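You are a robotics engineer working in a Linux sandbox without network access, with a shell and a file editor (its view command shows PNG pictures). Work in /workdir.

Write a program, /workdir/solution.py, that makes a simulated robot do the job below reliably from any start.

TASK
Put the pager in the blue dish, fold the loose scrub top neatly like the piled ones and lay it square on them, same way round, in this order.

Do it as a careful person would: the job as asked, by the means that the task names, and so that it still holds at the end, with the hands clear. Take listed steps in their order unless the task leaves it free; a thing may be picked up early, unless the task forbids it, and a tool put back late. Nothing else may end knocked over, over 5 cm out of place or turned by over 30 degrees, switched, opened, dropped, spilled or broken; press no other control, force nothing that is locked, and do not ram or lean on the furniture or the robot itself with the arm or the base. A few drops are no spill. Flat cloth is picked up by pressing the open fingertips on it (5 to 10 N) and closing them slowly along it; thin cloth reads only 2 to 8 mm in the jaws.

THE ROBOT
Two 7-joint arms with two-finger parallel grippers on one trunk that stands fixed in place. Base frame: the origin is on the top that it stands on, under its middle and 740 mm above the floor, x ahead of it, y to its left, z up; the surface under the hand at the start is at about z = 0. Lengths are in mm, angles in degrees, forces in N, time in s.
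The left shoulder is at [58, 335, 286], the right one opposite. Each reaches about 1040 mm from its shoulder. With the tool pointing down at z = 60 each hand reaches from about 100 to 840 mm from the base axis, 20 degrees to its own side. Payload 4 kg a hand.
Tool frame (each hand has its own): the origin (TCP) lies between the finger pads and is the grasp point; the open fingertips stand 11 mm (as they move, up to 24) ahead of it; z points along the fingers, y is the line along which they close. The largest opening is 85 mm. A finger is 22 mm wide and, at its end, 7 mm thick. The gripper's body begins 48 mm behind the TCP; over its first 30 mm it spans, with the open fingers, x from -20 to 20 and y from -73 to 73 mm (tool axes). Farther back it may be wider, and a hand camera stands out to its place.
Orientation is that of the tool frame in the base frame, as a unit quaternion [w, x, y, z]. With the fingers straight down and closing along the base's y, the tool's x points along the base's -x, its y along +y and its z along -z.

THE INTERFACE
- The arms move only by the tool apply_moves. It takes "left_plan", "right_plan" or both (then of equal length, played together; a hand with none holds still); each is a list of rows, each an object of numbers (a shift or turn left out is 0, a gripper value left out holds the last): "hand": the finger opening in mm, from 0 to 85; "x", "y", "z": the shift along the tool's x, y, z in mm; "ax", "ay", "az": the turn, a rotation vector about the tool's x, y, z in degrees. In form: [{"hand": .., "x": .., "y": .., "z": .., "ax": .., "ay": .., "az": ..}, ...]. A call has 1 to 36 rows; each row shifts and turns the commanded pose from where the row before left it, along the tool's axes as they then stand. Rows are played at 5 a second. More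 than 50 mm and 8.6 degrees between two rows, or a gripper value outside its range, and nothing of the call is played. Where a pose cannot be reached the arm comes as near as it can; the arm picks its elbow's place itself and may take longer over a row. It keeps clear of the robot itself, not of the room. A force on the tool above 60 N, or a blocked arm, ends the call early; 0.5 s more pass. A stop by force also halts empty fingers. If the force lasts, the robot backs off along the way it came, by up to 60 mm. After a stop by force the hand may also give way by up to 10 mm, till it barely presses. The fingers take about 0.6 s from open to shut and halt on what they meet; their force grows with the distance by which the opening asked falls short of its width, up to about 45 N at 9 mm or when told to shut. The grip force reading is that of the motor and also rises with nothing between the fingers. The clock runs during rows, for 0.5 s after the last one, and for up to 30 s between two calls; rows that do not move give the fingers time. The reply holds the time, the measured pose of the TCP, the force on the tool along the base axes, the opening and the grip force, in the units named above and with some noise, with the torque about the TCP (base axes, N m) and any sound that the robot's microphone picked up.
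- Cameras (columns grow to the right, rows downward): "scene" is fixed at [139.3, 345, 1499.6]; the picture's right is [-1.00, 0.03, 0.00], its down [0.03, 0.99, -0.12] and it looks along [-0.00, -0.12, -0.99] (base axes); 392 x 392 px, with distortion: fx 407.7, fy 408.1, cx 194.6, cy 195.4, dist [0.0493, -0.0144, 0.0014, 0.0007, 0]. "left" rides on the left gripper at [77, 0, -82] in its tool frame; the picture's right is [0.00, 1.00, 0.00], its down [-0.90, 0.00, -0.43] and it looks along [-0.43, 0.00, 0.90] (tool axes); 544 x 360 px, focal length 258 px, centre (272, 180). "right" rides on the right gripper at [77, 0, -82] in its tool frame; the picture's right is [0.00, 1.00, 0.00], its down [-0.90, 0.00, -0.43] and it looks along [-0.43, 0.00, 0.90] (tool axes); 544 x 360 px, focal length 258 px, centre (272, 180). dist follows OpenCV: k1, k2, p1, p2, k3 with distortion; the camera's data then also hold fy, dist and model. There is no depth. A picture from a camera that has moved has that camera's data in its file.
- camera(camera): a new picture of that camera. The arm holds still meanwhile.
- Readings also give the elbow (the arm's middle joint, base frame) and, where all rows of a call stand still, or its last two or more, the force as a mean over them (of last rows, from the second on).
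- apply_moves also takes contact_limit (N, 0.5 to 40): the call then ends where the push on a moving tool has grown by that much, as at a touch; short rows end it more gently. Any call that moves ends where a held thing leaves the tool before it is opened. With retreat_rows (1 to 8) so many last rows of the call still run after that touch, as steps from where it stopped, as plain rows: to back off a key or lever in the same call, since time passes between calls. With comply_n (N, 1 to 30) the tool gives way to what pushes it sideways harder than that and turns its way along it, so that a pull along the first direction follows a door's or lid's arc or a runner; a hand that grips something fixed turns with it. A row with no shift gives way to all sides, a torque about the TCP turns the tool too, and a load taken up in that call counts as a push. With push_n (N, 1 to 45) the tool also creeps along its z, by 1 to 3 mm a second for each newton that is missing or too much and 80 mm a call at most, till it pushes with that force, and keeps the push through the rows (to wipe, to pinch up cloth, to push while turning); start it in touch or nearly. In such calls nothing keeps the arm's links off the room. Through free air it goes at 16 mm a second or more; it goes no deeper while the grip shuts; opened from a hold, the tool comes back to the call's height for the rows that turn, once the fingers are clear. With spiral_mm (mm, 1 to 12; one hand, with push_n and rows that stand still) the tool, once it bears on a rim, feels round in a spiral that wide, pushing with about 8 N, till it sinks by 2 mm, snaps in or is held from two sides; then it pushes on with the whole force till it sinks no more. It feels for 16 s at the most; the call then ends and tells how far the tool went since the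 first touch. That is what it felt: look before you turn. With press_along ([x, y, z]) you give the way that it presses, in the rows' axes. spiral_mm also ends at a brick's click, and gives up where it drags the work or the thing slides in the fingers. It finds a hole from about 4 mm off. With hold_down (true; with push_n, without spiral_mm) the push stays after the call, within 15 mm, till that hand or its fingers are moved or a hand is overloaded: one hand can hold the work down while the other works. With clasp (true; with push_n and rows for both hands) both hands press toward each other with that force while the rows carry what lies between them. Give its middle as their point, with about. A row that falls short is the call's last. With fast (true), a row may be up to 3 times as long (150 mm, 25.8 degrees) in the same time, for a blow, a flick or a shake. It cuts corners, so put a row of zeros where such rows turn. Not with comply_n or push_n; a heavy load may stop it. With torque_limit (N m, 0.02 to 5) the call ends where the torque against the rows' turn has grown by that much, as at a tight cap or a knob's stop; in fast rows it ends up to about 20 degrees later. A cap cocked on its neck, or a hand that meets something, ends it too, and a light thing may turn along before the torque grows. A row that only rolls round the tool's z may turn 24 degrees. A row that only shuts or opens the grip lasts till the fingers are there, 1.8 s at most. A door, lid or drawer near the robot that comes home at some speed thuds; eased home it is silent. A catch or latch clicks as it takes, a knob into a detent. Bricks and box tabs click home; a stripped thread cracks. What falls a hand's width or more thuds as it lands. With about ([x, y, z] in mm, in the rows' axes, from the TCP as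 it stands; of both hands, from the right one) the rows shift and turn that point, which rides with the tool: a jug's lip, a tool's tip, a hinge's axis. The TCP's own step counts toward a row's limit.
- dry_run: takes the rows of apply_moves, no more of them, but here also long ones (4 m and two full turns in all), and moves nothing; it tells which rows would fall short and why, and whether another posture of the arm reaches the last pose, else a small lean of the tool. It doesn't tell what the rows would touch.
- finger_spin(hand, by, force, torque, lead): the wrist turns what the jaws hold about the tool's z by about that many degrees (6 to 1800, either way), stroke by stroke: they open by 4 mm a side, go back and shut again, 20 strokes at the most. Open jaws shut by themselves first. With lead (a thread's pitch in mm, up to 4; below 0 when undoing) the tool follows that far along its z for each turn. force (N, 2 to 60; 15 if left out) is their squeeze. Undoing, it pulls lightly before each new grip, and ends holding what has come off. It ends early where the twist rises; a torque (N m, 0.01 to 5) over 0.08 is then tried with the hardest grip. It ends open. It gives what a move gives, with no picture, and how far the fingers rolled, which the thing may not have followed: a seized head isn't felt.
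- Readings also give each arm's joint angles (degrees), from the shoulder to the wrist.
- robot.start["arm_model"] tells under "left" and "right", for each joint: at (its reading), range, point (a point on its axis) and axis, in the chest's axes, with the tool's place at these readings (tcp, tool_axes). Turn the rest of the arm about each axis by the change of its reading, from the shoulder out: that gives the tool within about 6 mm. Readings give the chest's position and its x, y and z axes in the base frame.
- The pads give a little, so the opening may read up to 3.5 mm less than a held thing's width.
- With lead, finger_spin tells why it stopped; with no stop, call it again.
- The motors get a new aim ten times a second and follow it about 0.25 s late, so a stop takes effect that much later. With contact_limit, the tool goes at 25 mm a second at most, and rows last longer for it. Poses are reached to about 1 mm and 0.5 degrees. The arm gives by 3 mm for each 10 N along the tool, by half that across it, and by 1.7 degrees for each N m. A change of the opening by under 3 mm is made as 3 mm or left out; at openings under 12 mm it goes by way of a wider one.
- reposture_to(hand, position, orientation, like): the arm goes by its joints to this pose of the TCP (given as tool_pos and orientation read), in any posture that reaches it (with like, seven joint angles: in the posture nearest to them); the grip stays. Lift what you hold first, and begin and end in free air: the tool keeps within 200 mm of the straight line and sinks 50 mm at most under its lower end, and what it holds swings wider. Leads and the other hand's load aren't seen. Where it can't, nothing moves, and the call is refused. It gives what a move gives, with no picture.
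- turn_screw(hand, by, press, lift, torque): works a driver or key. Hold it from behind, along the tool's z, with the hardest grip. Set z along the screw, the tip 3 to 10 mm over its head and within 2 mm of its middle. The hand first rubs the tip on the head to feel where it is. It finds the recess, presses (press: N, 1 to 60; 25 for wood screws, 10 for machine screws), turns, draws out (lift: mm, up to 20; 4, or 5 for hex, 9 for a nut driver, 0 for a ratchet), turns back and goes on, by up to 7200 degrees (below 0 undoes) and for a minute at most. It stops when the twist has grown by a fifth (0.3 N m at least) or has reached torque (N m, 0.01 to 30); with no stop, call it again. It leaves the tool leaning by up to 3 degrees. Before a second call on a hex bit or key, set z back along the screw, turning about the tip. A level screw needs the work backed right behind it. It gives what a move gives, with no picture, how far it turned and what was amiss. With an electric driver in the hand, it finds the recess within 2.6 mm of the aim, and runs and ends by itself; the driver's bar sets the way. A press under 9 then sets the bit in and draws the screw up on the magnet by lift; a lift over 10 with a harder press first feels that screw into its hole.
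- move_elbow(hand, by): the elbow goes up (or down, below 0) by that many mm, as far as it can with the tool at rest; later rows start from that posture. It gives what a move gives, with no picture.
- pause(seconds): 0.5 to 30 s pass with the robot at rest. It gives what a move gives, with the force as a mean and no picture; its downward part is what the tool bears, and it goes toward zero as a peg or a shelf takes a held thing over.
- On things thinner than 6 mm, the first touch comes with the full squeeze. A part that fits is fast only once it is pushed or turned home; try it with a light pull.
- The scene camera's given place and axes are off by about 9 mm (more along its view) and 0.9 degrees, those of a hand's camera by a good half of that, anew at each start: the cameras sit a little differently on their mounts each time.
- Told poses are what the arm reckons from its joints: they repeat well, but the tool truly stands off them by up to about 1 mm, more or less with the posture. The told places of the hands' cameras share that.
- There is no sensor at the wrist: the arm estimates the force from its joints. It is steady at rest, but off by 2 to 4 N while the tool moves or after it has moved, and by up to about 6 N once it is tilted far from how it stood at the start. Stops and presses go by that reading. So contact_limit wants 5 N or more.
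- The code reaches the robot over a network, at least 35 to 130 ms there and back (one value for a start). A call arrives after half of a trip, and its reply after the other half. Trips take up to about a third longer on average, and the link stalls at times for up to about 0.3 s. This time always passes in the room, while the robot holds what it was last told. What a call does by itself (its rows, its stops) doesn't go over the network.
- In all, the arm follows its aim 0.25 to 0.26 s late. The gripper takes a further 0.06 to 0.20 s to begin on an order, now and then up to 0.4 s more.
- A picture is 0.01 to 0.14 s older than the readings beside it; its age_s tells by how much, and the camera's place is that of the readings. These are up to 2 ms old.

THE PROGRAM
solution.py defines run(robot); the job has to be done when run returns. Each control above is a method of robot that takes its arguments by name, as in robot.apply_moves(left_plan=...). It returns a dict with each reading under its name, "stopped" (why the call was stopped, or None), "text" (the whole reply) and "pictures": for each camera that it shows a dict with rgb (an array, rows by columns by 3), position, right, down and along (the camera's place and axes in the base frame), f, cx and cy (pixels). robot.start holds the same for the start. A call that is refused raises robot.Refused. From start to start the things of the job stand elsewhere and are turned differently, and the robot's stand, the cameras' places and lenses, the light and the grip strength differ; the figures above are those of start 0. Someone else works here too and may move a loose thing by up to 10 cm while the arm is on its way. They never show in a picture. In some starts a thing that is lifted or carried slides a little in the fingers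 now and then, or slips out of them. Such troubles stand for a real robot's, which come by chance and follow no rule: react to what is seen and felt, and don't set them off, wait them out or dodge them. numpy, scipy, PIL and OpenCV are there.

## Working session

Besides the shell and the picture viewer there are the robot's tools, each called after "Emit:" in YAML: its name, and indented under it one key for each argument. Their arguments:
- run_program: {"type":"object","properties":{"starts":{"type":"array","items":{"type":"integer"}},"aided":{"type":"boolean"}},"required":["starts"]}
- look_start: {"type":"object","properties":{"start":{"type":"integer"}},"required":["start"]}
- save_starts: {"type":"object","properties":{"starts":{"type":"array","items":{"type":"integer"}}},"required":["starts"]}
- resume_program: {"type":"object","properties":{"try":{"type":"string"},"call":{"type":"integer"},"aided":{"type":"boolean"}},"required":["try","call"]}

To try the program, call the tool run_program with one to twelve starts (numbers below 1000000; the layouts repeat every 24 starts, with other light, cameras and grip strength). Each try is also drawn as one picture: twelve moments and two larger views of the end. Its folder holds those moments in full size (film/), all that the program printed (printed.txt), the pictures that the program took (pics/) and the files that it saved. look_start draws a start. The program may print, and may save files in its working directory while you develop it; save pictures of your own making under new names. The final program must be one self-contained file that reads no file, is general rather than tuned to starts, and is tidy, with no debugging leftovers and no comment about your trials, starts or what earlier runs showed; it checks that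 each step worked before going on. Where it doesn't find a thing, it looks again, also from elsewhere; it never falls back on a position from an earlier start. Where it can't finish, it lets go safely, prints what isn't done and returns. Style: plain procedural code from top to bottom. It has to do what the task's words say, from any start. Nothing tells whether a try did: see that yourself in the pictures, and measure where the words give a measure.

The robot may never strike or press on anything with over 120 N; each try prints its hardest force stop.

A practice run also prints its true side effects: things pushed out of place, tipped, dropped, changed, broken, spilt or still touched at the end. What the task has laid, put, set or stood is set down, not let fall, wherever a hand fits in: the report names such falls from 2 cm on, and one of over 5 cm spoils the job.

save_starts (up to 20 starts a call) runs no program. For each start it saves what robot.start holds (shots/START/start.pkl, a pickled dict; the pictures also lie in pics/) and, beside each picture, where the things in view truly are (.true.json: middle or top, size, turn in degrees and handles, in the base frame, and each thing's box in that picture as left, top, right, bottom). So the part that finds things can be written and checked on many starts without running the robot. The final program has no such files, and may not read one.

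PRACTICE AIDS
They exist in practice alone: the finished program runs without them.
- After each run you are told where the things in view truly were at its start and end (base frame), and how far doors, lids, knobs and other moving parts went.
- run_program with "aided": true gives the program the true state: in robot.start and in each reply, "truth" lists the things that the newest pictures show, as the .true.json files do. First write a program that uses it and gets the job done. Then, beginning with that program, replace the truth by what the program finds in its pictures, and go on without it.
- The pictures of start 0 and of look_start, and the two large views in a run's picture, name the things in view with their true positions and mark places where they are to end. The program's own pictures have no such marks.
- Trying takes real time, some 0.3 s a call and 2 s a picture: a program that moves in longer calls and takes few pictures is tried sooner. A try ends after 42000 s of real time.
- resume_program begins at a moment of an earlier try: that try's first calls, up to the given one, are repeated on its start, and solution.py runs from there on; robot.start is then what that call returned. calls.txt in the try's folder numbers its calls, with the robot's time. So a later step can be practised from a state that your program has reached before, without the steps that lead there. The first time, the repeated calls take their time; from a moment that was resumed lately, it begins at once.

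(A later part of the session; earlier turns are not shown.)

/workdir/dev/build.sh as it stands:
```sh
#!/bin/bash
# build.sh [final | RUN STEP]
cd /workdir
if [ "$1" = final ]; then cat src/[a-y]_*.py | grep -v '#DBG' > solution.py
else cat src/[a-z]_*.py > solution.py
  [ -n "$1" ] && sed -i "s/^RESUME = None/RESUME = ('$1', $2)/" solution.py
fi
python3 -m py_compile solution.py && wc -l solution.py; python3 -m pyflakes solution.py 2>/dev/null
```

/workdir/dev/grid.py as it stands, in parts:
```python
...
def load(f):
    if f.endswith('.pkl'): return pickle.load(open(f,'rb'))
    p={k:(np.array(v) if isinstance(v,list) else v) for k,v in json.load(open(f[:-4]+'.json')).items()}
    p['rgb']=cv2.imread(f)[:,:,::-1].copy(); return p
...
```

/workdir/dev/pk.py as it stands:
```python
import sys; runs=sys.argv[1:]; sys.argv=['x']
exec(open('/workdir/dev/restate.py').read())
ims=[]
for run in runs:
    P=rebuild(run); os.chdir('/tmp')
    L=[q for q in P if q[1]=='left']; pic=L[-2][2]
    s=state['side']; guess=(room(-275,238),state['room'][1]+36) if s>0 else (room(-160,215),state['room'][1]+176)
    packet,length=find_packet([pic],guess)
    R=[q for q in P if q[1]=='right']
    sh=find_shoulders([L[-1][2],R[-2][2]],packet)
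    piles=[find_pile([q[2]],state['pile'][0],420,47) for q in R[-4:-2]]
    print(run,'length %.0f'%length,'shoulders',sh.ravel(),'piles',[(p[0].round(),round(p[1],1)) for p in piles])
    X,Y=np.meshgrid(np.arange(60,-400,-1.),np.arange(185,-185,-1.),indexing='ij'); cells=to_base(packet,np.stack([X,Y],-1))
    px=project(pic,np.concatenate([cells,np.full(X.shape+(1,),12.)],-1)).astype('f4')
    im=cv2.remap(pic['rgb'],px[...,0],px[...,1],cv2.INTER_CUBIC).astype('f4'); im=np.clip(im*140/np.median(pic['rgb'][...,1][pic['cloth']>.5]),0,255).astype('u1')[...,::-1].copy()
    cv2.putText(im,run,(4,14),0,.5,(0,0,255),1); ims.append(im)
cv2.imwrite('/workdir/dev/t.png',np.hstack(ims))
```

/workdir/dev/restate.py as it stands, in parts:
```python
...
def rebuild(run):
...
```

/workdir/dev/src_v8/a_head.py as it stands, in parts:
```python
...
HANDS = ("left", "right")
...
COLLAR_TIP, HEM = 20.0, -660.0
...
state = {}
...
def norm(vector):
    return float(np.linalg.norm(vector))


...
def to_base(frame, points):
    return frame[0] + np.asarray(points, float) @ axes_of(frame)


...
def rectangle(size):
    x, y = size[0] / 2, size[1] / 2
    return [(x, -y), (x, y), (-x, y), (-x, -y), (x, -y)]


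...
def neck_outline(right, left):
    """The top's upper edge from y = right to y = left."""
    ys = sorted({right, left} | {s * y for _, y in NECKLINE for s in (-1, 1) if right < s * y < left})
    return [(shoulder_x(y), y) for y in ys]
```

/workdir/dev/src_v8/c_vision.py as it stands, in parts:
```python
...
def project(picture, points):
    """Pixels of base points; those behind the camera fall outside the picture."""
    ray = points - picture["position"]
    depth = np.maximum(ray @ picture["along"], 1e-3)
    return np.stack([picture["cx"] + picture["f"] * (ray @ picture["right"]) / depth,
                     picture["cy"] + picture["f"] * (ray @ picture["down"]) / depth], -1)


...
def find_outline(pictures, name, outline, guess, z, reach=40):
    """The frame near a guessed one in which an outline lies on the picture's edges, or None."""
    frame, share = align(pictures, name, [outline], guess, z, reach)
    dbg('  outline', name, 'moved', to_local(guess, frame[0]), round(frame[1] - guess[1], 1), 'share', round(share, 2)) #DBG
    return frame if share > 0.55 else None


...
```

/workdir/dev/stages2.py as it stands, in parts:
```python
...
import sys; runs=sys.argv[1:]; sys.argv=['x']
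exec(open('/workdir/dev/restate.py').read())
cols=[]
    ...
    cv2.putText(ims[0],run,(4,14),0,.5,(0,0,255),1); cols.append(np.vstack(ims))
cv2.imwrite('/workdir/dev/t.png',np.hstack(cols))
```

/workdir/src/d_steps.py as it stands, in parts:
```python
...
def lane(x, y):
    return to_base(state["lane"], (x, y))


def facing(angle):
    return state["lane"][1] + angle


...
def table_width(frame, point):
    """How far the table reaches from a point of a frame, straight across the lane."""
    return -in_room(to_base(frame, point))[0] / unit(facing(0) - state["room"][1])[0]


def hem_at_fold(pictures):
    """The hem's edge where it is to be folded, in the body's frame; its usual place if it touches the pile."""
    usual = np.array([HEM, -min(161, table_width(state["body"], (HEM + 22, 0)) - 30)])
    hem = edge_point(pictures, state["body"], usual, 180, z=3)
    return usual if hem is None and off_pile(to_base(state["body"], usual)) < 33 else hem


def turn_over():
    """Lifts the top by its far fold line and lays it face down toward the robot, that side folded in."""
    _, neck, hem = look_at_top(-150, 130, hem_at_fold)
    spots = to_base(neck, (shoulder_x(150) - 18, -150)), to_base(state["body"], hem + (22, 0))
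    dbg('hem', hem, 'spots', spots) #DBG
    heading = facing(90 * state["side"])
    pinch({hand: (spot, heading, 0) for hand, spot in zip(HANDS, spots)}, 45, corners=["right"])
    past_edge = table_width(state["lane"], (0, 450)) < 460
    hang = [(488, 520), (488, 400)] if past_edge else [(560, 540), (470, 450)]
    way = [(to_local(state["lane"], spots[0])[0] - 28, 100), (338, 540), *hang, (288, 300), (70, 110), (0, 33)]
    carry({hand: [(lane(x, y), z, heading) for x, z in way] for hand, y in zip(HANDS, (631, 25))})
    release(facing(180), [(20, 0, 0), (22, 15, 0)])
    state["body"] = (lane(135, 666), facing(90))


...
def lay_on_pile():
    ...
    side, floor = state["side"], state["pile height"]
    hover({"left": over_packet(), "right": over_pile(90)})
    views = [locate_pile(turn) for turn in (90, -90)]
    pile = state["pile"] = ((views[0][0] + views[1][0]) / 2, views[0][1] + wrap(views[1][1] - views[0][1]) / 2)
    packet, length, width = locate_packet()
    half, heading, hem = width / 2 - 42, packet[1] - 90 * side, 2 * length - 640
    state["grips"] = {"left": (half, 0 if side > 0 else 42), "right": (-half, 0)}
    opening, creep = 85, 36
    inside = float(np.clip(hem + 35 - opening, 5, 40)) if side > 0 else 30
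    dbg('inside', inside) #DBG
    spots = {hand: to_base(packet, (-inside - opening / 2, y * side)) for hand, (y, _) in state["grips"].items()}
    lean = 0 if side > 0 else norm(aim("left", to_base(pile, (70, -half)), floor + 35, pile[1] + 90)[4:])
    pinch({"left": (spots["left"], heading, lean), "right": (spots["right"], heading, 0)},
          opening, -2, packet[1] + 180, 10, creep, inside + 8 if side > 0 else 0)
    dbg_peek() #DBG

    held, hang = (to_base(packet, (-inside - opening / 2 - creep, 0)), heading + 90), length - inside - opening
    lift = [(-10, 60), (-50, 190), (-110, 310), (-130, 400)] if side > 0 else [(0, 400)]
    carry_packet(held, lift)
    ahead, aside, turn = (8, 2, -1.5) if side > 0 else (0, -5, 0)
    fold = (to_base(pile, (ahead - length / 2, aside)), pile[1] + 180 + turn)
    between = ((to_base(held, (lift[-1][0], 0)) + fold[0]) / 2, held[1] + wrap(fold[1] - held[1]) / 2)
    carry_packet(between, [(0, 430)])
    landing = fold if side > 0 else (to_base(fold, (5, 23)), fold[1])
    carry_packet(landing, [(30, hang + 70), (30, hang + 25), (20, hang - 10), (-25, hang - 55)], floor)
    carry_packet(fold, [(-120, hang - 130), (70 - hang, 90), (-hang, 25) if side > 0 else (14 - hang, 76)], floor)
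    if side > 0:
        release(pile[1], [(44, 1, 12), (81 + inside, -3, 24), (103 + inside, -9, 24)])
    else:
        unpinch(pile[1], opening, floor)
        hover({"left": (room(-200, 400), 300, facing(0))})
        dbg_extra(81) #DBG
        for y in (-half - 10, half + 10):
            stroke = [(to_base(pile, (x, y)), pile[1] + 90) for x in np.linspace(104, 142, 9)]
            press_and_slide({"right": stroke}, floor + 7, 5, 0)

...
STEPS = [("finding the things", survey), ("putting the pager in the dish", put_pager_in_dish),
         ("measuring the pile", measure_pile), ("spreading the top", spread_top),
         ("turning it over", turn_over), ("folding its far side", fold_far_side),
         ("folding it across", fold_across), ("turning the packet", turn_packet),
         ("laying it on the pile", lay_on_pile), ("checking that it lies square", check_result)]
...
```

```bash
cd /workdir; sed -n 338,356p src/d_steps.py; grep -n "def find_table_edge" -A32 src/c_vision.py; grep -n "def edge_point" -A22 src/c_vision.py; grep -n "def find_strip_end" -A22 src/c_vision.py; cat runs/107_start338/pics/054_right.json
```

```text
    Gives the picture of the neck, the neck's frame and what find_hem() sees in the body's frame.
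    """
    body, heading = state["body"], facing(90 * state["side"])
    spots = {hand: (to_base(body, (x, -30)), 280, heading) for hand, x in zip(HANDS, (-60, HEM + 60))}
    hover(spots)

    def find_neck(pictures):
        neck = find_outline(pictures, "cloth", neck_outline(right, left), body, 4)
        return neck and (pictures, neck)

    pictures, neck = seek("left", "the collar", spots["left"], find_neck)
    state["body"] = (neck[0], facing(90))
    dbg('neck', neck[0], round(neck[1] - facing(90), 1)) #DBG
    return pictures, neck, seek("right", "the hem", spots["right"], find_hem)


def table_width(frame, point):
    """How far the table reaches from a point of a frame, straight across the lane."""
207:def find_table_edge(pictures):
208-    """The table's far edge as a frame whose x points off the table, or None."""
209-    points, slopes = [], []
210-    for picture in pictures:
211-        light, cells = plan_view([picture], "light", (450, 0), 800, 0, 4.0)
212-        things = np.fmax(*[sample([picture], name, cells, 0) for name in ("cloth", "dish")]) > 0
213-        slope = np.stack(np.gradient(np.log(light + 0.1)), -1)
214-        keep = (np.linalg.norm(slope, axis=2) > 0.02) & (cv2.dilate(things.astype(np.uint8), np.ones((9, 9))) == 0)
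215-        points.append(cells[keep])
216-        slopes.append(np.clip(slope[keep], -0.2, 0.2))
217-    points, slopes = np.concatenate(points), np.concatenate(slopes)
218-    best, bell = (0, 0, 0), np.exp(-(np.arange(-6, 7) / 3) ** 2)
219-    for angles in (np.arange(-80, 80.1, 1.0), np.arange(-1, 1.01, 0.2)):
220-        for angle in best[1] + angles:
221-            drops = np.histogram(points @ unit(angle), np.arange(199, 1000, 2), weights=-slopes @ unit(angle))[0]
222-            drops = np.convolve(drops, bell, "same")
223-            best = max(best, (drops.max(), angle, 200 + 2 * drops.argmax()))
224-    return (best[2] * unit(best[1]), best[1]) if best[0] > 12 else None
225-
226-
227-def find_pager(pictures, middle, reach, z=PAGER_HEIGHT):
228-    """The pager's frame, by matching a drawing of its face, or None."""
229-    best, angles = (0, np.asarray(middle), 0), np.arange(0, 360, 15.0)
230-    for step in (2.0, 1.0):
231-        span = np.arange(-46, 46.1, step)
232-        grid = np.stack(np.meshgrid(span, span, indexing="ij"), -1)
233-        light, cells = plan_view(pictures, "light", best[1], reach + 46, z, step)
234-        lime = np.nan_to_num(sample(pictures, "lime", cells, z))
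235-        coloured = np.fmax(*[sample(pictures, name, cells, z) for name in ("cloth", "dish")]) > 0
236-        light = np.where(coloured | np.isnan(light), 0.7, np.minimum(light, 0.9)).astype(np.float32)
237-        half, best = len(span) // 2, (0, *best[1:])
238-        for angle in best[2] + angles:
239-            x, y = np.moveaxis(to_local((0, angle), grid), -1, 0)
158:def edge_point(pictures, frame, point, facing, length=50, z=8, reach=45):
159-    """The cloth's edge near a point of a frame, facing that way, in the frame; None if unseen."""
160-    points = point + np.arange(-length / 2, length / 2 + 1, 4.0)[:, None] * unit(facing + 90)
161-    normals = np.tile(unit(facing + frame[1]), (len(points), 1))
162-    gaps, _ = edge_gaps(pictures, "cloth", to_base(frame, points), normals, z, reach)
163-    return point + np.nanmedian(gaps) * unit(facing) if np.isfinite(gaps).mean() > 0.4 else None
164-
165-
166-def outline_shift(before, after, xy, guess, edge):
167-    """How far the cloth's outline round a place has moved between two sets of pictures; None if it is gone.
168-
169-    At a plain edge, which runs in the direction given, the guess counts for more than at a corner.
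170-    """
171-    masks = []
172-    for pictures, reach in ((before, 90), (after, 180)):
173-        values, cells = plan_view(pictures, "cloth", xy, reach, 5, 2.0)
174-        masks.append(np.float32(np.sign(np.nan_to_num(values)) * (off_pile(cells) > 25)))
175-    shifts = cells[45:-44, 45:-44] - xy
176-    window = np.exp(-(shifts[:-1, :-1] ** 2).sum(2) / (45 if edge is None else 24) ** 2)
177-    old, new = np.float32((2 * masks[0] + abs(masks[0])) * window), masks[1]
178-    match = cv2.matchTemplate(new, old, cv2.TM_CCORR) / (cv2.matchTemplate(abs(new), abs(old), cv2.TM_CCORR) + 1)
179-    doubt = (shifts - guess) / 250 if edge is None else to_local((guess, edge), shifts) / (10, 70)
180-    best = np.argmax(match - (doubt ** 2).sum(2))
310:def find_strip_end(pictures, body, half_widths):
311-    """The hem's two corners, near the robot and far from it, in the body's frame; None if unseen."""
312-    corners = []
313-    for side, half in zip((1, -1), half_widths):
314-        edge = edge_point(pictures, body, (HEM + 60, side * half), side * 90, reach=90)
315-        if edge is None:
316-            return None
317-        hem = edge_point(pictures, body, (HEM, edge[1] - side * 25), 180, 30)
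318-        corners.append(np.array([HEM if hem is None else hem[0], edge[1]]))
319-    return corners
320-
321-
322-def find_shoulders(pictures, packet):
323-    """The folded top's shoulder edges and its sides beside them, left and right; None if unseen."""
324-    sides = [edge_point(pictures, packet, (-35, side * SHOULDER_WIDTH / 2), side * 90, 24, 10, 35) for side in (1, -1)]
325-    ends = [edge_point(pictures, packet, (0, side * 108), 0, 16, 3, 30) for side in (1, -1)]
326-    if any(edge is None for edge in sides + ends):
327-        return None
328-    return np.array([[end[0], side[1]] for end, side in zip(ends, sides)])
329-
330-
331-def find_packet(pictures, guess):
332-    """The folded top's frame (origin between its shoulders) and its length from there; None if unseen."""
{"position": [436.2, 34.1, 361.1], "right": [0.9999, 0.0123, 0.0023], "down": [0.0101, -0.903, 0.4294], "along": [0.0073, -0.4294, -0.9031], "f": 257.5, "cx": 272.0, "cy": 180.0, "age_s": 0.035}
```

```bash
cd /workdir; cat > dev/hemspot.py <<'E'
"""hemspot.py RUN.. : where the turn-over's hem pinch goes"""
import sys; runs=sys.argv[1:]; sys.argv=['x']
exec(open('/workdir/dev/restate.py').read())
def dbg(*a): pass
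ims=[]
for run in runs:
    P=rebuild(run); os.chdir('/tmp')
    pairs=[(a[2],b[2]) for a,b in zip(P,P[1:]) if a[1]=='left' and b[1]=='right' and abs(a[3][0][2]-280)<12 and abs(b[3][0][2]-280)<12 and norm(a[3][0]-b[3][0])>420]
    l,r=pairs[0]; neck=find_outline([l],"cloth",neck_outline(-150,130),(lane(241,665),facing(90)),4)
    body=state['body']=(neck[0],facing(90)); hem=hem_at_fold([r]); spot=hem+(22,0)
    X,Y=np.meshgrid(spot[0]+np.arange(70,-70,-.5),spot[1]+np.arange(80,-60,-.5),indexing='ij'); cells=to_base(body,np.stack([X,Y],-1))
    px=project(r,np.concatenate([cells,np.full(X.shape+(1,),2)],-1)).astype('f4')
    im=cv2.remap(r['rgb'],px[...,0],px[...,1],cv2.INTER_CUBIC).astype('f4'); im=np.clip(im*140/np.median(r['rgb'][...,1][r['cloth']>.5]),0,255).astype('u1')[...,::-1].copy()
    for s in (-1,1): cv2.rectangle(im,(160+s*45,140-22),(160+s*59,140+22),(0,0,255),1)
    cv2.putText(im,run,(4,14),0,.5,(0,255,255),1); ims.append(im); print(run,hem.round(),'table',round(table_width(body,(HEM+22,0))))
while len(ims)%5: ims.append(ims[0]*0)
cv2.imwrite('/workdir/dev/t.png',np.vstack([np.hstack(ims[i:i+5]) for i in range(0,len(ims),5)]))
E
python3 dev/hemspot.py 107_start338 105_start329 105_start330 106_start332 106_start333 106_start334 106_start335 106_start336 106_start337 107_start340 107_start341 107_start342 107_start343 107_start339 105_start331 2>&1 | grep -v outline
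```

```text
107_start338 [-662. -161.] table 206
105_start329 [-658. -161.] table 204
105_start330 [-658. -161.] table 209
106_start332 [-662. -161.] table 202
106_start333 [-654. -161.] table 203
106_start334 [-654. -161.] table 205
106_start335 [-652. -161.] table 203
106_start336 [-660. -161.] table 195
106_start337 [-666. -161.] table 207
107_start340 [-654. -161.] table 204
107_start341 [-658. -161.] table 210
107_start342 [-658. -161.] table 205
107_start343 [-658. -161.] table 205
Traceback (most recent call last):
  File "/workdir/dev/hemspot.py", line 10, in <module>
    body=state['body']=(neck[0],facing(90)); hem=hem_at_fold([r]); spot=hem+(22,0)
                        ~~~~^^^
TypeError: 'NoneType' object is not subscriptable
```

View /workdir/dev/t.png

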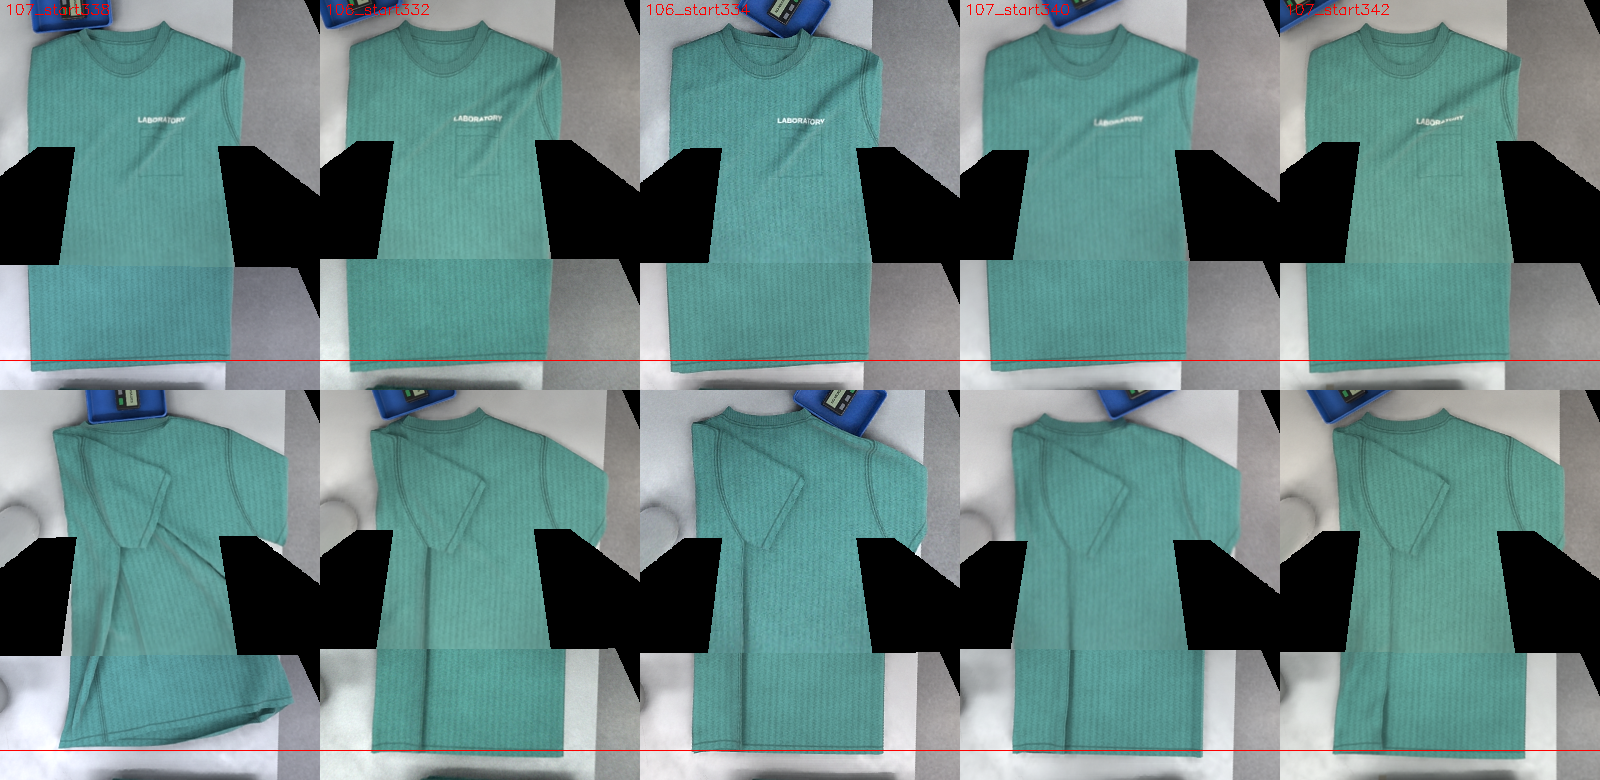

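```bash
cd /workdir
tail -12 runs/107_start340/calls.txt; tail -12 runs/107_start342/calls.txt; cat dev/x_326f.py; cat dev/exp.sh; cat dev/hmap.py; nproc
```

```text
84 201.9 s apply_moves
85 206.0 s apply_moves
86 209.8 s apply_moves
87 212.0 s apply_moves
88 215.5 s apply_moves
89 218.1 s apply_moves
90 219.3 s apply_moves
91 222.5 s apply_moves
92 223.7 s apply_moves
93 229.5 s apply_moves
94 236.2 s reposture_to
95 236.3 s camera
89 206.5 s apply_moves
90 209.9 s apply_moves
91 213.5 s apply_moves
92 215.8 s apply_moves
93 219.4 s apply_moves
94 221.9 s apply_moves
95 223.1 s apply_moves
96 226.4 s apply_moves
97 227.4 s apply_moves
98 233.0 s apply_moves
99 239.3 s reposture_to
100 239.4 s camera
RESUME = ('086_start326', 9)
def x_step():
    pile = state["pile"] = (np.array([336.5, -323.]), 182.4)
    dbg_peek()
    way, starts = unit(pile[1]), {hand: aim_now(hand) for hand in HANDS}
    for d, z, lean in [(22, 0, 6), (44, 0, 12), (70, -2, 18), (96, -4, 24)]:
        move({hand: [aim(hand, now[:2] + d * way, now[2] + z, now[3], now[4:] + lean * way)] for hand, now in starts.items()}, 15)
        dbg_status('stroke'); dbg_peek()
STEPS[9] = ("x", x_step)
#!/bin/bash
# exp.sh file : sources + experiment file -> solution.py
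cd /workdir; cat src/[a-z]_*.py "$1" > solution.py; python3 -m py_compile solution.py && echo built
"""height.py RUN.. -> dev/h.png : stereo height map (mm above the pile) from the last two step-9 looks"""
exec(open('/workdir/dev/off.py').read())
ims=[]
for run,tag in [(r,t) for r in sys.argv[1:] for t in sorted({f.split('_')[-2] for f in glob.glob(f'/workdir/runs/{r}/look*_[89][0-9]_r.pkl')})]:
    st=pickle.load(open(f'/workdir/runs/{run}/state9.pk','rb')); pile=st['pile']; z0=st['pile height']
    P=[lookpic(f) for f in sorted(glob.glob(f'/workdir/runs/{run}/look*_{tag}_r.pkl'))[-2:]]
    X,Y=np.meshgrid(np.arange(230,-230,-1.),np.arange(185,-185,-1.),indexing='ij'); cells=to_base(pile,np.stack([X,Y],-1))
    zs=np.arange(-12,70,1.5); S=[]; G=[]
    for z in zs:
        I=[]
        for p in P:
            px=project(p,np.concatenate([cells,np.full(X.shape+(1,),float(z+z0))],-1)).astype('f4')
            g=cv2.remap(np.log(p['rgb'].astype('f4').mean(2)+10),px[...,0],px[...,1],cv2.INTER_CUBIC); I.append(g-cv2.GaussianBlur(g,(0,0),5))
        G.append(cv2.remap(P[1]['rgb'],px[...,0],px[...,1],cv2.INTER_CUBIC))
        b=lambda a: cv2.GaussianBlur(a,(0,0),7)
        S.append(cv2.GaussianBlur(b(I[0]*I[1])/np.sqrt(b(I[0]**2)*b(I[1]**2)+1e-9),(0,0),2))
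    S=np.array(S); k=S.argmax(0); H=zs[k]; ok=S.max(0)>.35
    ortho=np.take_along_axis(np.array(G),k[None,...,None],0)[0]
    inner=(abs(Y)<125)&(X>-165)&(X<130)&ok
    print(run,tag,'height pct 5/50/95/99',np.percentile(H[inner],[5,50,95,99]),'std %.1f'%H[inner].std())
    im=cv2.applyColorMap(np.clip(H*255/50,0,255).astype('u1'),cv2.COLORMAP_JET); im[~ok]=0
    pts=np.array([[185-y,230-x] for x,y in PILE_OUTLINE]).astype('i4'); cv2.polylines(im,[pts],False,(255,255,255),1)
    for h in range(0,51,10): cv2.putText(im,str(h),(4+h*5,452),0,.5,[int(c) for c in cv2.applyColorMap(np.array([[h*255//50]],'u1'),cv2.COLORMAP_JET)[0,0]],2)
    o=np.clip(ortho*140./np.median(P[1]['rgb'][...,1][P[1]['cloth']>.5]),0,255).astype('u1')[...,::-1].copy(); p=P[1]; px=project(p,np.concatenate([cells,np.full(X.shape+(1,),float(z0+16))],-1)).astype('f4'); flat=np.clip(cv2.remap(p['rgb'],px[...,0],px[...,1],cv2.INTER_CUBIC)*140./np.median(p['rgb'][...,1][p['cloth']>.5]),0,255).astype('u1')[...,::-1].copy(); cv2.polylines(flat,[pts],False,(0,0,255),1); cv2.putText(flat,run+' '+tag,(4,14),0,.5,(0,255,255),1); ims.append(np.vstack([flat,im]))
cv2.imwrite('/workdir/dev/t.png',np.hstack(ims))
2
```

```bash
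cd /workdir; ls runs | grep -E "^0(58|59|68|69|70|75|81|85|86)_" | tr '\n' ' '; ls runs/085_start318; python3 - <<'E'
import cv2,numpy as np,glob,os
runs=['068_start300','068_start301','069_start302','070_start305','070_start306','070_start308','075_start310','075_start311','075_start312','081_start314','081_start316','085_start318','085_start319','085_start320','085_start321','086_start322','086_start323','086_start325','086_start326']
for r in runs:
    f=f'runs/{r}/film.png'
    print(r, os.path.exists(f) and cv2.imread(f).shape, end='; ')
E
python3 dev/pk.py 105_start329 105_start330 106_start332 106_start333 106_start334 106_start335 106_start336 106_start337 107_start340 107_start341 107_start342 107_start343 2>&1 | grep -v outline
```

```text
058_start200 058_start201 059_start202 059_start203 068_start300 068_start301 069_start302 069_start303 070_start304 070_start305 070_start306 070_start307 070_start308 070_start309 075_start310 075_start311 075_start312 075_start313 081_start314 081_start315 081_start316 081_start317 085_start318 085_start319 085_start320 085_start321 086_start322 086_start323 086_start324 086_start325 086_start326 086_start327 calls.txt
film.png
printed.txt
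solution.py
068_start300 (1000, 1280, 3); 068_start301 (1000, 1280, 3); 069_start302 (1000, 1280, 3); 070_start305 (1000, 1280, 3); 070_start306 (1000, 1280, 3); 070_start308 (1000, 1280, 3); 075_start310 (1000, 1280, 3); 075_start311 (1000, 1280, 3); 075_start312 (1000, 1280, 3); 081_start314 (1000, 1280, 3); 081_start316 (1000, 1280, 3); 085_start318 (1000, 1280, 3); 085_start319 (1000, 1280, 3); 085_start320 (1000, 1280, 3); 085_start321 (1000, 1280, 3); 086_start322 (1000, 1280, 3); 086_start323 (1000, 1280, 3); 086_start325 (1000, 1280, 3); 086_start326 (1000, 1280, 3);   packet L 381 W 289 281 [[   2.5  147.5]
 [   1.5 -135.5]]
105_start329 length 361 shoulders [   2.5  148.5    4.5 -137.5] piles [(array([ 383., -295.]), np.float64(185.0)), (array([ 377., -293.]), np.float64(185.2))]
  packet L 375 W 288 288 [[   0.5  149.5]
 [   4.5 -142.5]]
105_start330 length 355 shoulders [   1.5  152.5    3.5 -141.5] piles [(array([ 353., -317.]), np.float64(180.1)), (array([ 350., -320.]), np.float64(180.3))]
  packet L 379 W 278 282 [[   0.5  141.5]
 [   3.5 -141.5]]
106_start332 length 359 shoulders [  -2.5  143.5   -2.5 -140.5] piles [(array([ 395., -300.]), np.float64(180.3)), (array([ 398., -303.]), np.float64(180.5))]
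  packet L 376 W 287 282 [[   2.5  144.5]
 [   5.5 -138.5]]
106_start333 length 358 shoulders [  -0.5  145.5    0.5 -135.5] piles [(array([ 366., -293.]), np.float64(187.0)), (array([ 363., -293.]), np.float64(187.3))]
  packet L 379 W 284 283 [[   3.5  143.5]
 [   6.5 -140.5]]
106_start334 length 362 shoulders [   0.5  146.5    0.5 -136.5] piles [(array([ 402., -301.]), np.float64(180.2)), (array([ 396., -298.]), np.float64(180.4))]
  packet L 374 W 284 278 [[   4.5  144.5]
 [   4.5 -138.5]]
106_start335 length 356 shoulders [  -1.5  141.5    3.5 -142.5] piles [(array([ 392., -300.]), np.float64(178.4)), (array([ 389., -304.]), np.float64(178.7))]
  packet L 367 W 285 282 [[   0.5  146.5]
 [   4.5 -142.5]]
106_start336 length 348 shoulders [   1.5  147.5    5.5 -148.5] piles [(array([ 349., -315.]), np.float64(184.8)), (array([ 348., -305.]), np.float64(185.1))]
  packet L 382 W 287 280 [[  -2.5  144.5]
 [   4.5 -138.5]]
106_start337 length 361 shoulders [  -0.5  151.5    3.5 -133.5] piles [(array([ 379., -329.]), np.float64(183.1)), (array([ 379., -336.]), np.float64(183.3))]
  packet L 367 W 284 282 [[   5.5  143.5]
 [   3.5 -142.5]]
107_start340 length 349 shoulders [  -1.5  144.5   -1.5 -142.5] piles [(array([ 359., -317.]), np.float64(189.2)), (array([ 355., -312.]), np.float64(189.4))]
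  packet L 371 W 276 281 [[   0.5  144.5]
 [   4.5 -140.5]]
107_start341 length 351 shoulders [   1.5  149.5    5.5 -139.5] piles [(array([ 383., -336.]), np.float64(175.8)), (array([ 382., -327.]), np.float64(176.0))]
  packet L 378 W 290 281 [[   5.5  145.5]
 [   2.5 -139.5]]
107_start342 length 360 shoulders [   5.5  147.5    3.5 -139.5] piles [(array([ 362., -323.]), np.float64(181.8)), (array([ 355., -328.]), np.float64(182.0))]
  packet L 376 W 292 282 [[   3.5  144.5]
 [   7.5 -142.5]]
107_start343 length 359 shoulders [  -2.5  146.5   -3.5 -142.5] piles [(array([ 361., -314.]), np.float64(184.3)), (array([ 366., -316.]), np.float64(184.6))]
```

```bash
cd /workdir; cp dev/t.png dev/t_pk.png; python3 - <<'E'
import cv2,numpy as np,glob,os
runs=['068_start300','068_start301','069_start302','070_start305','070_start306','070_start308','075_start310','075_start311','075_start312','081_start314','081_start316','085_start318','085_start319','085_start320','085_start321','086_start322','086_start323','086_start325','086_start326','105_start329']
ims=[]
for r in runs:
    im=cv2.imread(f'runs/{r}/film.png')[600:860,810:1120].astype('f4'); m=(im[...,1]>im[...,2]*1.3)
    im=np.clip(im*140/np.median(im[...,1][m]) if m.sum()>100 else im,0,255).astype('u1'); cv2.putText(im,r[-3:],(4,250),0,.6,(0,0,255),2); ims.append(im)
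cv2.imwrite('dev/t.png',np.vstack([np.hstack(ims[i:i+5]) for i in range(0,20,5)]))
E
```

```text
(no output)
```

View /workdir/dev/t.png

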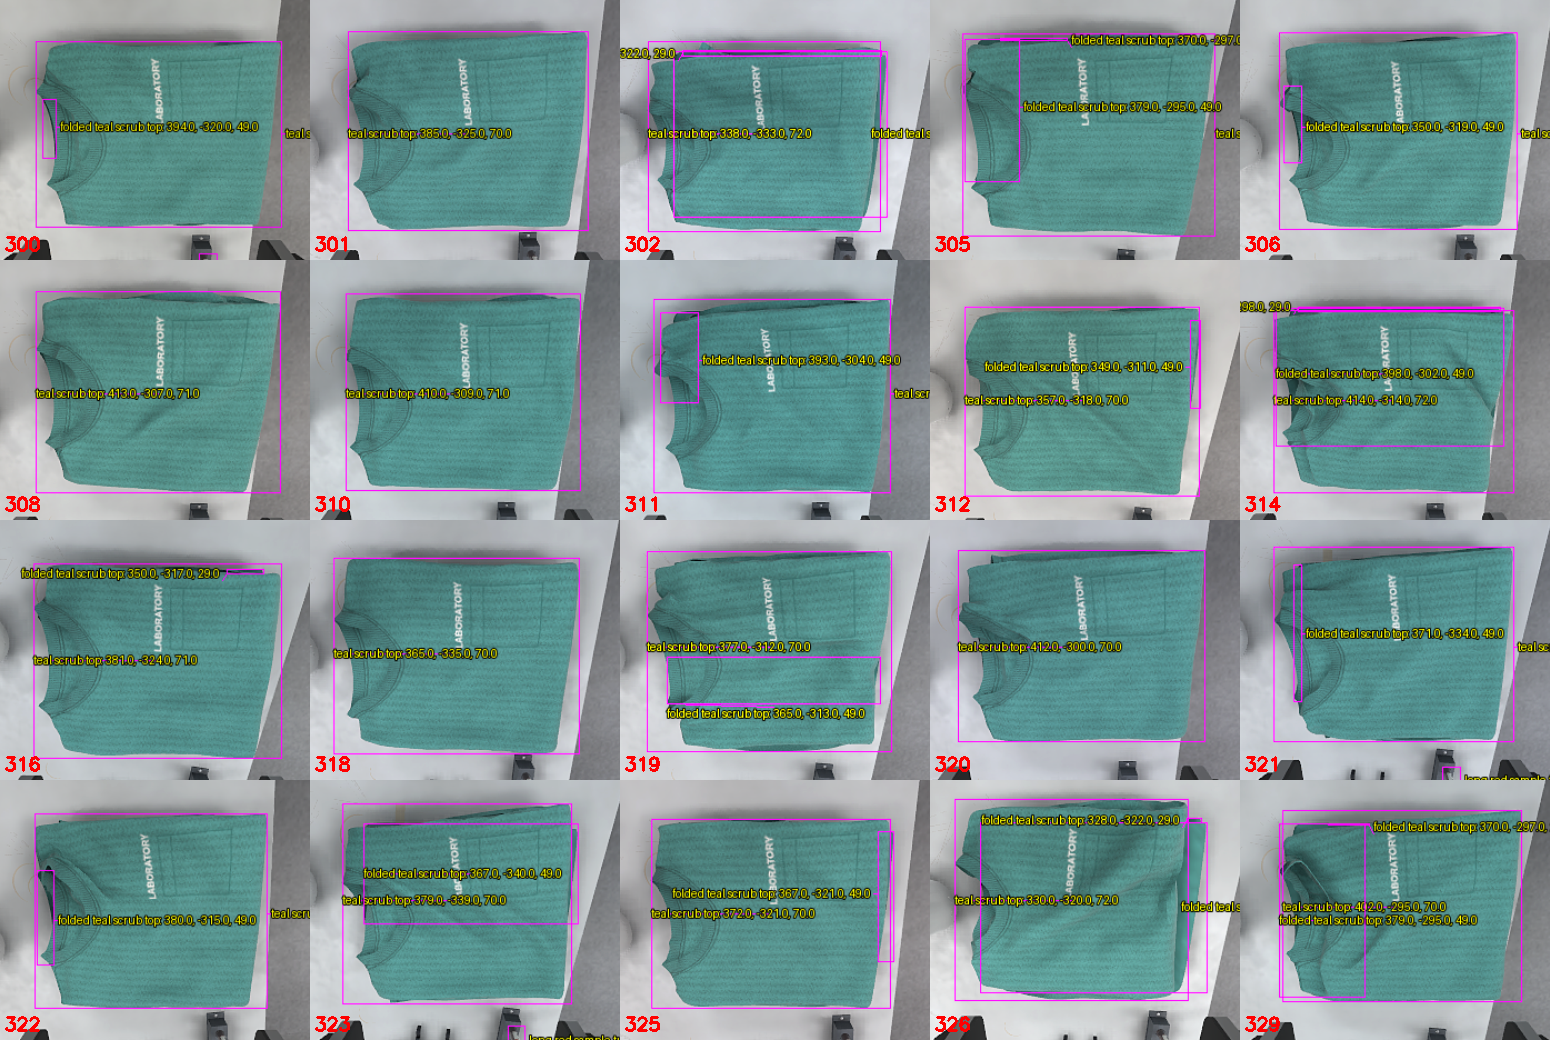

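View /workdir/dev/t_pk.png

```text
read_image /workdir/dev/t_pk.png failed: ret.returncode=1, ret.stderr=b'convert: the picture is 4440x460 pixels; each side may be at most 4096\n'
```

```bash
cd /workdir; python3 -c "
import cv2,numpy as np
im=cv2.imread('dev/t_pk.png'); im=np.vstack([im[:,:2220],im[:,2220:]]); cv2.imwrite('dev/t.png',cv2.resize(im,None,fx=.75,fy=.75,interpolation=cv2.INTER_AREA))"; sed -n 68,86p runs/107_start340/calls.txt; python3 dev/restate.py 107_start340 | tail -1
```

```text
68 164.0 s apply_moves
69 166.1 s apply_moves
70 168.2 s apply_moves
71 170.0 s apply_moves
72 173.2 s apply_moves
73 175.4 s apply_moves
74 178.8 s apply_moves
75 180.0 s apply_moves
76 183.4 s apply_moves
77 183.5 s camera
78 189.2 s apply_moves
79 189.3 s camera
80 189.5 s camera
81 198.0 s apply_moves
82 198.1 s camera
83 198.4 s camera
84 201.9 s apply_moves
85 206.0 s apply_moves
86 209.8 s apply_moves
107_start340 (array([173., -99.]), 1.0) 1 (array([ 355. , -311.6]), np.float64(189.45312594125244))
```

View /workdir/dev/t.png

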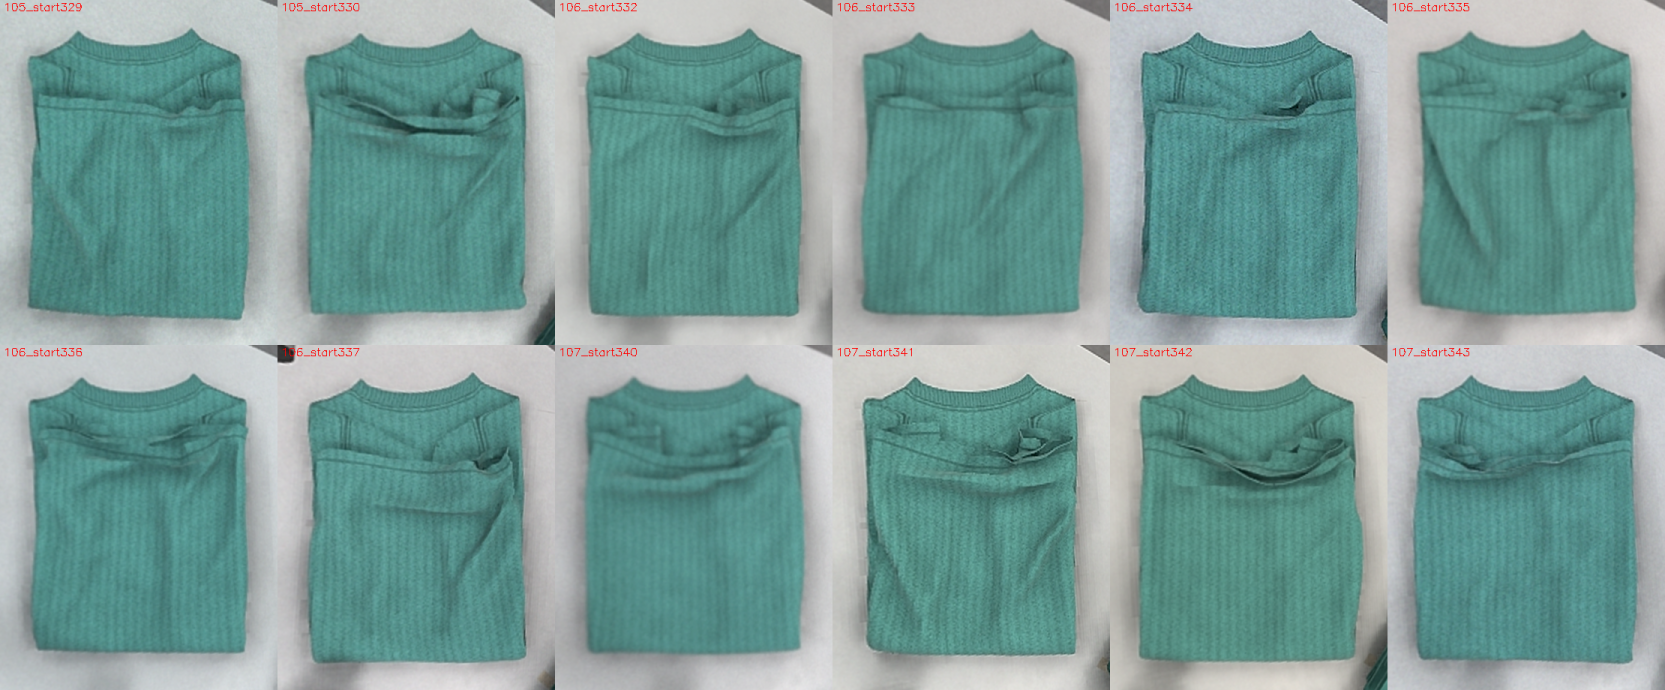

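```bash
cd /workdir; python3 - <<'E'
p='src/d_steps.py'; s=open(p).read()
s=s.replace('''np.clip(hem + 35 - opening, 5, 40)''','''np.clip(hem + 35 - opening, 22, 40)''')
s=s.replace('''[(44, 1, 12), (81 + inside, -3, 24), (103 + inside, -9, 24)]''','''[(44, 2, 12), (88 + inside, -3, 24), (123 + inside, -11, 24)]''')
s=s.replace('''(8, 2, -1.5) if side > 0 else (0, -5, 0)''','''(5, 0, -1) if side > 0 else (3, -4, 0)''')
open(p,'w').write(s)
E
dev/build.sh 107_start340 8
```

```text
1409 solution.py
```

Emit:
resume_program:
  try: "107_start340"
  call: 75
  aided: true

```text
start 340: the program ran to its end; ended at 241 s after 26 calls; force stops 0; side effects: none; picture: runs/108_start340/film.png
truly, at the start (base frame, mm): pager middle [280.0, -104.0, 10.0], turned 110.0 degrees; dish top [383.0, 651.0, 4.0], turned 117.0 degrees; teal scrub top middle [327.0, 242.0, 7.0], its own corners (two of the hem, then the upper outer ends) [[578.0, 374.0, 2.0], [370.0, -76.0, 2.0], [387.0, -66.0, 5.0], [279.0, 303.0, 9.0]], the middle of its top edge [513.0, 298.0, 6.0], 49% lying open; blue dish middle [383.0, 651.0, 13.0], turned 117.0 degrees; folded teal scrub top middle [358.0, -318.0, 49.0], turned 99.0 degrees; folded teal scrub top middle [350.0, -317.0, 29.0], turned 100.0 degrees; folded teal scrub top middle [345.0, -327.0, 9.0], turned 97.0 degrees
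truly, at the end (base frame, mm): pager middle [381.0, 651.0, 14.0], turned -63.0 degrees; dish top [384.0, 651.0, 4.0], turned 117.0 degrees; teal scrub top middle [368.0, -316.0, 71.0], its own corners (two of the hem, then the upper outer ends) [[245.0, -396.0, 68.0], [218.0, -292.0, 68.0], [309.0, -379.0, 79.0], [287.0, -408.0, 71.0]], the middle of its top edge [203.0, -320.0, 60.0], 29% lying open; folded teal scrub top middle [358.0, -318.0, 49.0], turned 99.0 degrees; folded teal scrub top middle [350.0, -317.0, 29.0], turned 100.0 degrees; folded teal scrub top middle [345.0, -327.0, 9.0], turned 97.0 degrees; long red sample tube middle [497.0, -545.0, 59.0], turned 90.0 degrees; short yellow sample tube middle [497.0, -583.0, 46.0], turned 90.0 degrees
The pager is in the dish and the folded top lies on the pile.
```

```bash
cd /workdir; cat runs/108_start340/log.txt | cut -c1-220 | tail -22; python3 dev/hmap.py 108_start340
```

```text
  mount right [ 0.5 -3.5 -3.7 -0.2]
  mount right [ 0.8 -1.2 -3.4 -0.2]
  mount left [ 1.7 -3.3  6.7  0.1]
  packet L 368 W 285 282 [[   4.5  143.5]
 [   2.5 -143.5]]
  mount left [ 1.8 -3.2  7.   0.2]
packet ([485.3 173.8] 22.54) length 349.1 near [[  -2.5  143.5]
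 [  -1.5 -143.5]]
inside 22
  pinch t=206/1655  |l [358, 230, 32] w11.8 F[5, -1, 8] j3=-23 |r [437, 46, 34] w10.0 F[2, 2, 10] j3=36
   TRUE H- (424 75 43) H+ (378 183 58) T+ (403 65 4) T- (427 62 7) neck (419 165 18) top 60
   CORNERS ((51 -151 5) (125 108 18) (-132 180 21) (-196 -93 22)) neck (111 -3) H ((62 -79) (88 35)) 0.24
  carried t=210/1770  |l [232, 175, 421] w11.1 F[1, -2, -1] j3=-28 |r [310, -9, 418] w9.2 F[-2, 0, -1] j3=52
  carried t=213/1839  |l [370, -1, 454] w11.1 F[1, -3, 0] j3=-39 |r [424, -199, 454] w9.2 F[-2, 1, 0] j3=60
  carried t=218/1933  |l [484, -190, 269] w11.1 F[1, -1, 0] j3=-34 |r [513, -391, 269] w8.9 F[-1, 2, -2] j3=58
  carried t=220/1994  |l [270, -221, 107] w11.1 F[2, -2, 1] j3=-33 |r [299, -423, 107] w9.2 F[0, 1, 2] j3=55
== 9 checking that it lies square calls 19 t=226/2086
   untwist right [ 357. -315.  440.   99.   -1.    6.] (102.9 -28.1 65 85.2 21 103.3 65.2)
   -> (-11.6 -1.1 -7.5 83.7 -6.2 98.6 102.8)
   TRUE H- (245 -396 68) H+ (218 -292 68) T+ (309 -379 79) T- (287 -408 71) neck (203 -320 60) top 98
   CORNERS ((-166 138 73) (-164 -141 69) (157 -140 64) (148 129 65)) neck (152 -19) H ((123 62) (133 -44)) 0.29
lettering [11.3 -9.4] 2.131 overhang [3.5 7. ]
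108_start340 91 height pct 5/50/95/99 [13.5 22.5 55.5 67.5] std 11.2
```

View /workdir/dev/t.png

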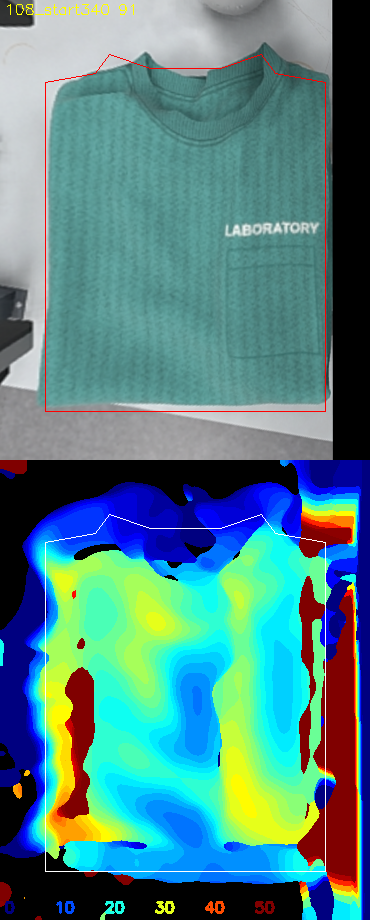

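```bash
cd /workdir; python3 - <<'E'
p='src/d_steps.py'; s=open(p).read()
s=s.replace('''for hand, spot in zip(HANDS, spots)}, 45, corners=["right"])''','''for hand, spot in zip(HANDS, spots)}, 56, -0.5, corners=["right"])''')
s=s.replace('''table_width(state["body"], (HEM + 22, 0)) - 30)''','''table_width(state["body"], (HEM + 22, 0)) - 34)''')
open(p,'w').write(s)
E
python3 dev/restate.py 107_start338 | tail -1; python3 - <<'E'
import pickle,numpy as np
s=pickle.load(open('/workdir/runs/107_start338/state6.pk','rb')); o,a=s['lane']; c,n=np.cos(np.radians(a)),np.sin(np.radians(a))
s['body']=(o+241*np.array([c,n])+665*np.array([-n,c]),a+90); pickle.dump(s,open('/workdir/runs/107_start338/state4.pk','wb'))
E
cat > dev/x_338.py <<'E'
RESUME = ('107_start338', 4)
STOP = 6
STEPS[6] = ("x", look_at_strip)
E
dev/exp.sh dev/x_338.py
```

```text
107_start338 (array([ 167., -111.]), 1.0) 1 (array([ 396.6, -300.6]), np.float64(180.41771740783676))
built
```

Emit:
resume_program:
  try: "107_start338"
  call: 41
  aided: true

```text
start 338: the program ran to its end; ended at 145 s after 21 calls; force stops 0; side effects: none; picture: runs/109_start338/film.png
truly, at the start (base frame, mm): pager middle [195.0, -60.0, 10.0], turned 152.0 degrees; dish top [279.0, 610.0, 4.0], turned 97.0 degrees; teal scrub top middle [321.0, 258.0, 7.0], its own corners (two of the hem, then the upper outer ends) [[571.0, 393.0, 2.0], [367.0, -59.0, 2.0], [383.0, -48.0, 5.0], [272.0, 319.0, 9.0]], the middle of its top edge [506.0, 316.0, 6.0], 49% lying open; blue dish middle [279.0, 610.0, 13.0], turned 97.0 degrees; folded teal scrub top middle [398.0, -302.0, 49.0], turned 90.0 degrees; folded teal scrub top middle [388.0, -298.0, 29.0], turned 91.0 degrees
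truly, at the end (base frame, mm): pager middle [282.0, 611.0, 14.0], turned -84.0 degrees; dish top [279.0, 610.0, 4.0], turned 97.0 degrees; teal scrub top middle [306.0, 245.0, 7.0], its own corners (two of the hem, then the upper outer ends) [[374.0, -121.0, 25.0], [241.0, -109.0, 20.0], [351.0, 436.0, 5.0], [397.0, 454.0, 12.0]], the middle of its top edge [301.0, 547.0, 2.0], 54% lying open; blue dish middle [279.0, 610.0, 13.0], turned 97.0 degrees; folded teal scrub top middle [398.0, -302.0, 49.0], turned 90.0 degrees; folded teal scrub top middle [388.0, -298.0, 29.0], turned 91.0 degrees; folded teal scrub top middle [381.0, -301.0, 9.0], turned 89.0 degrees
The pager is in the dish and the folded top lies on the pile.
```

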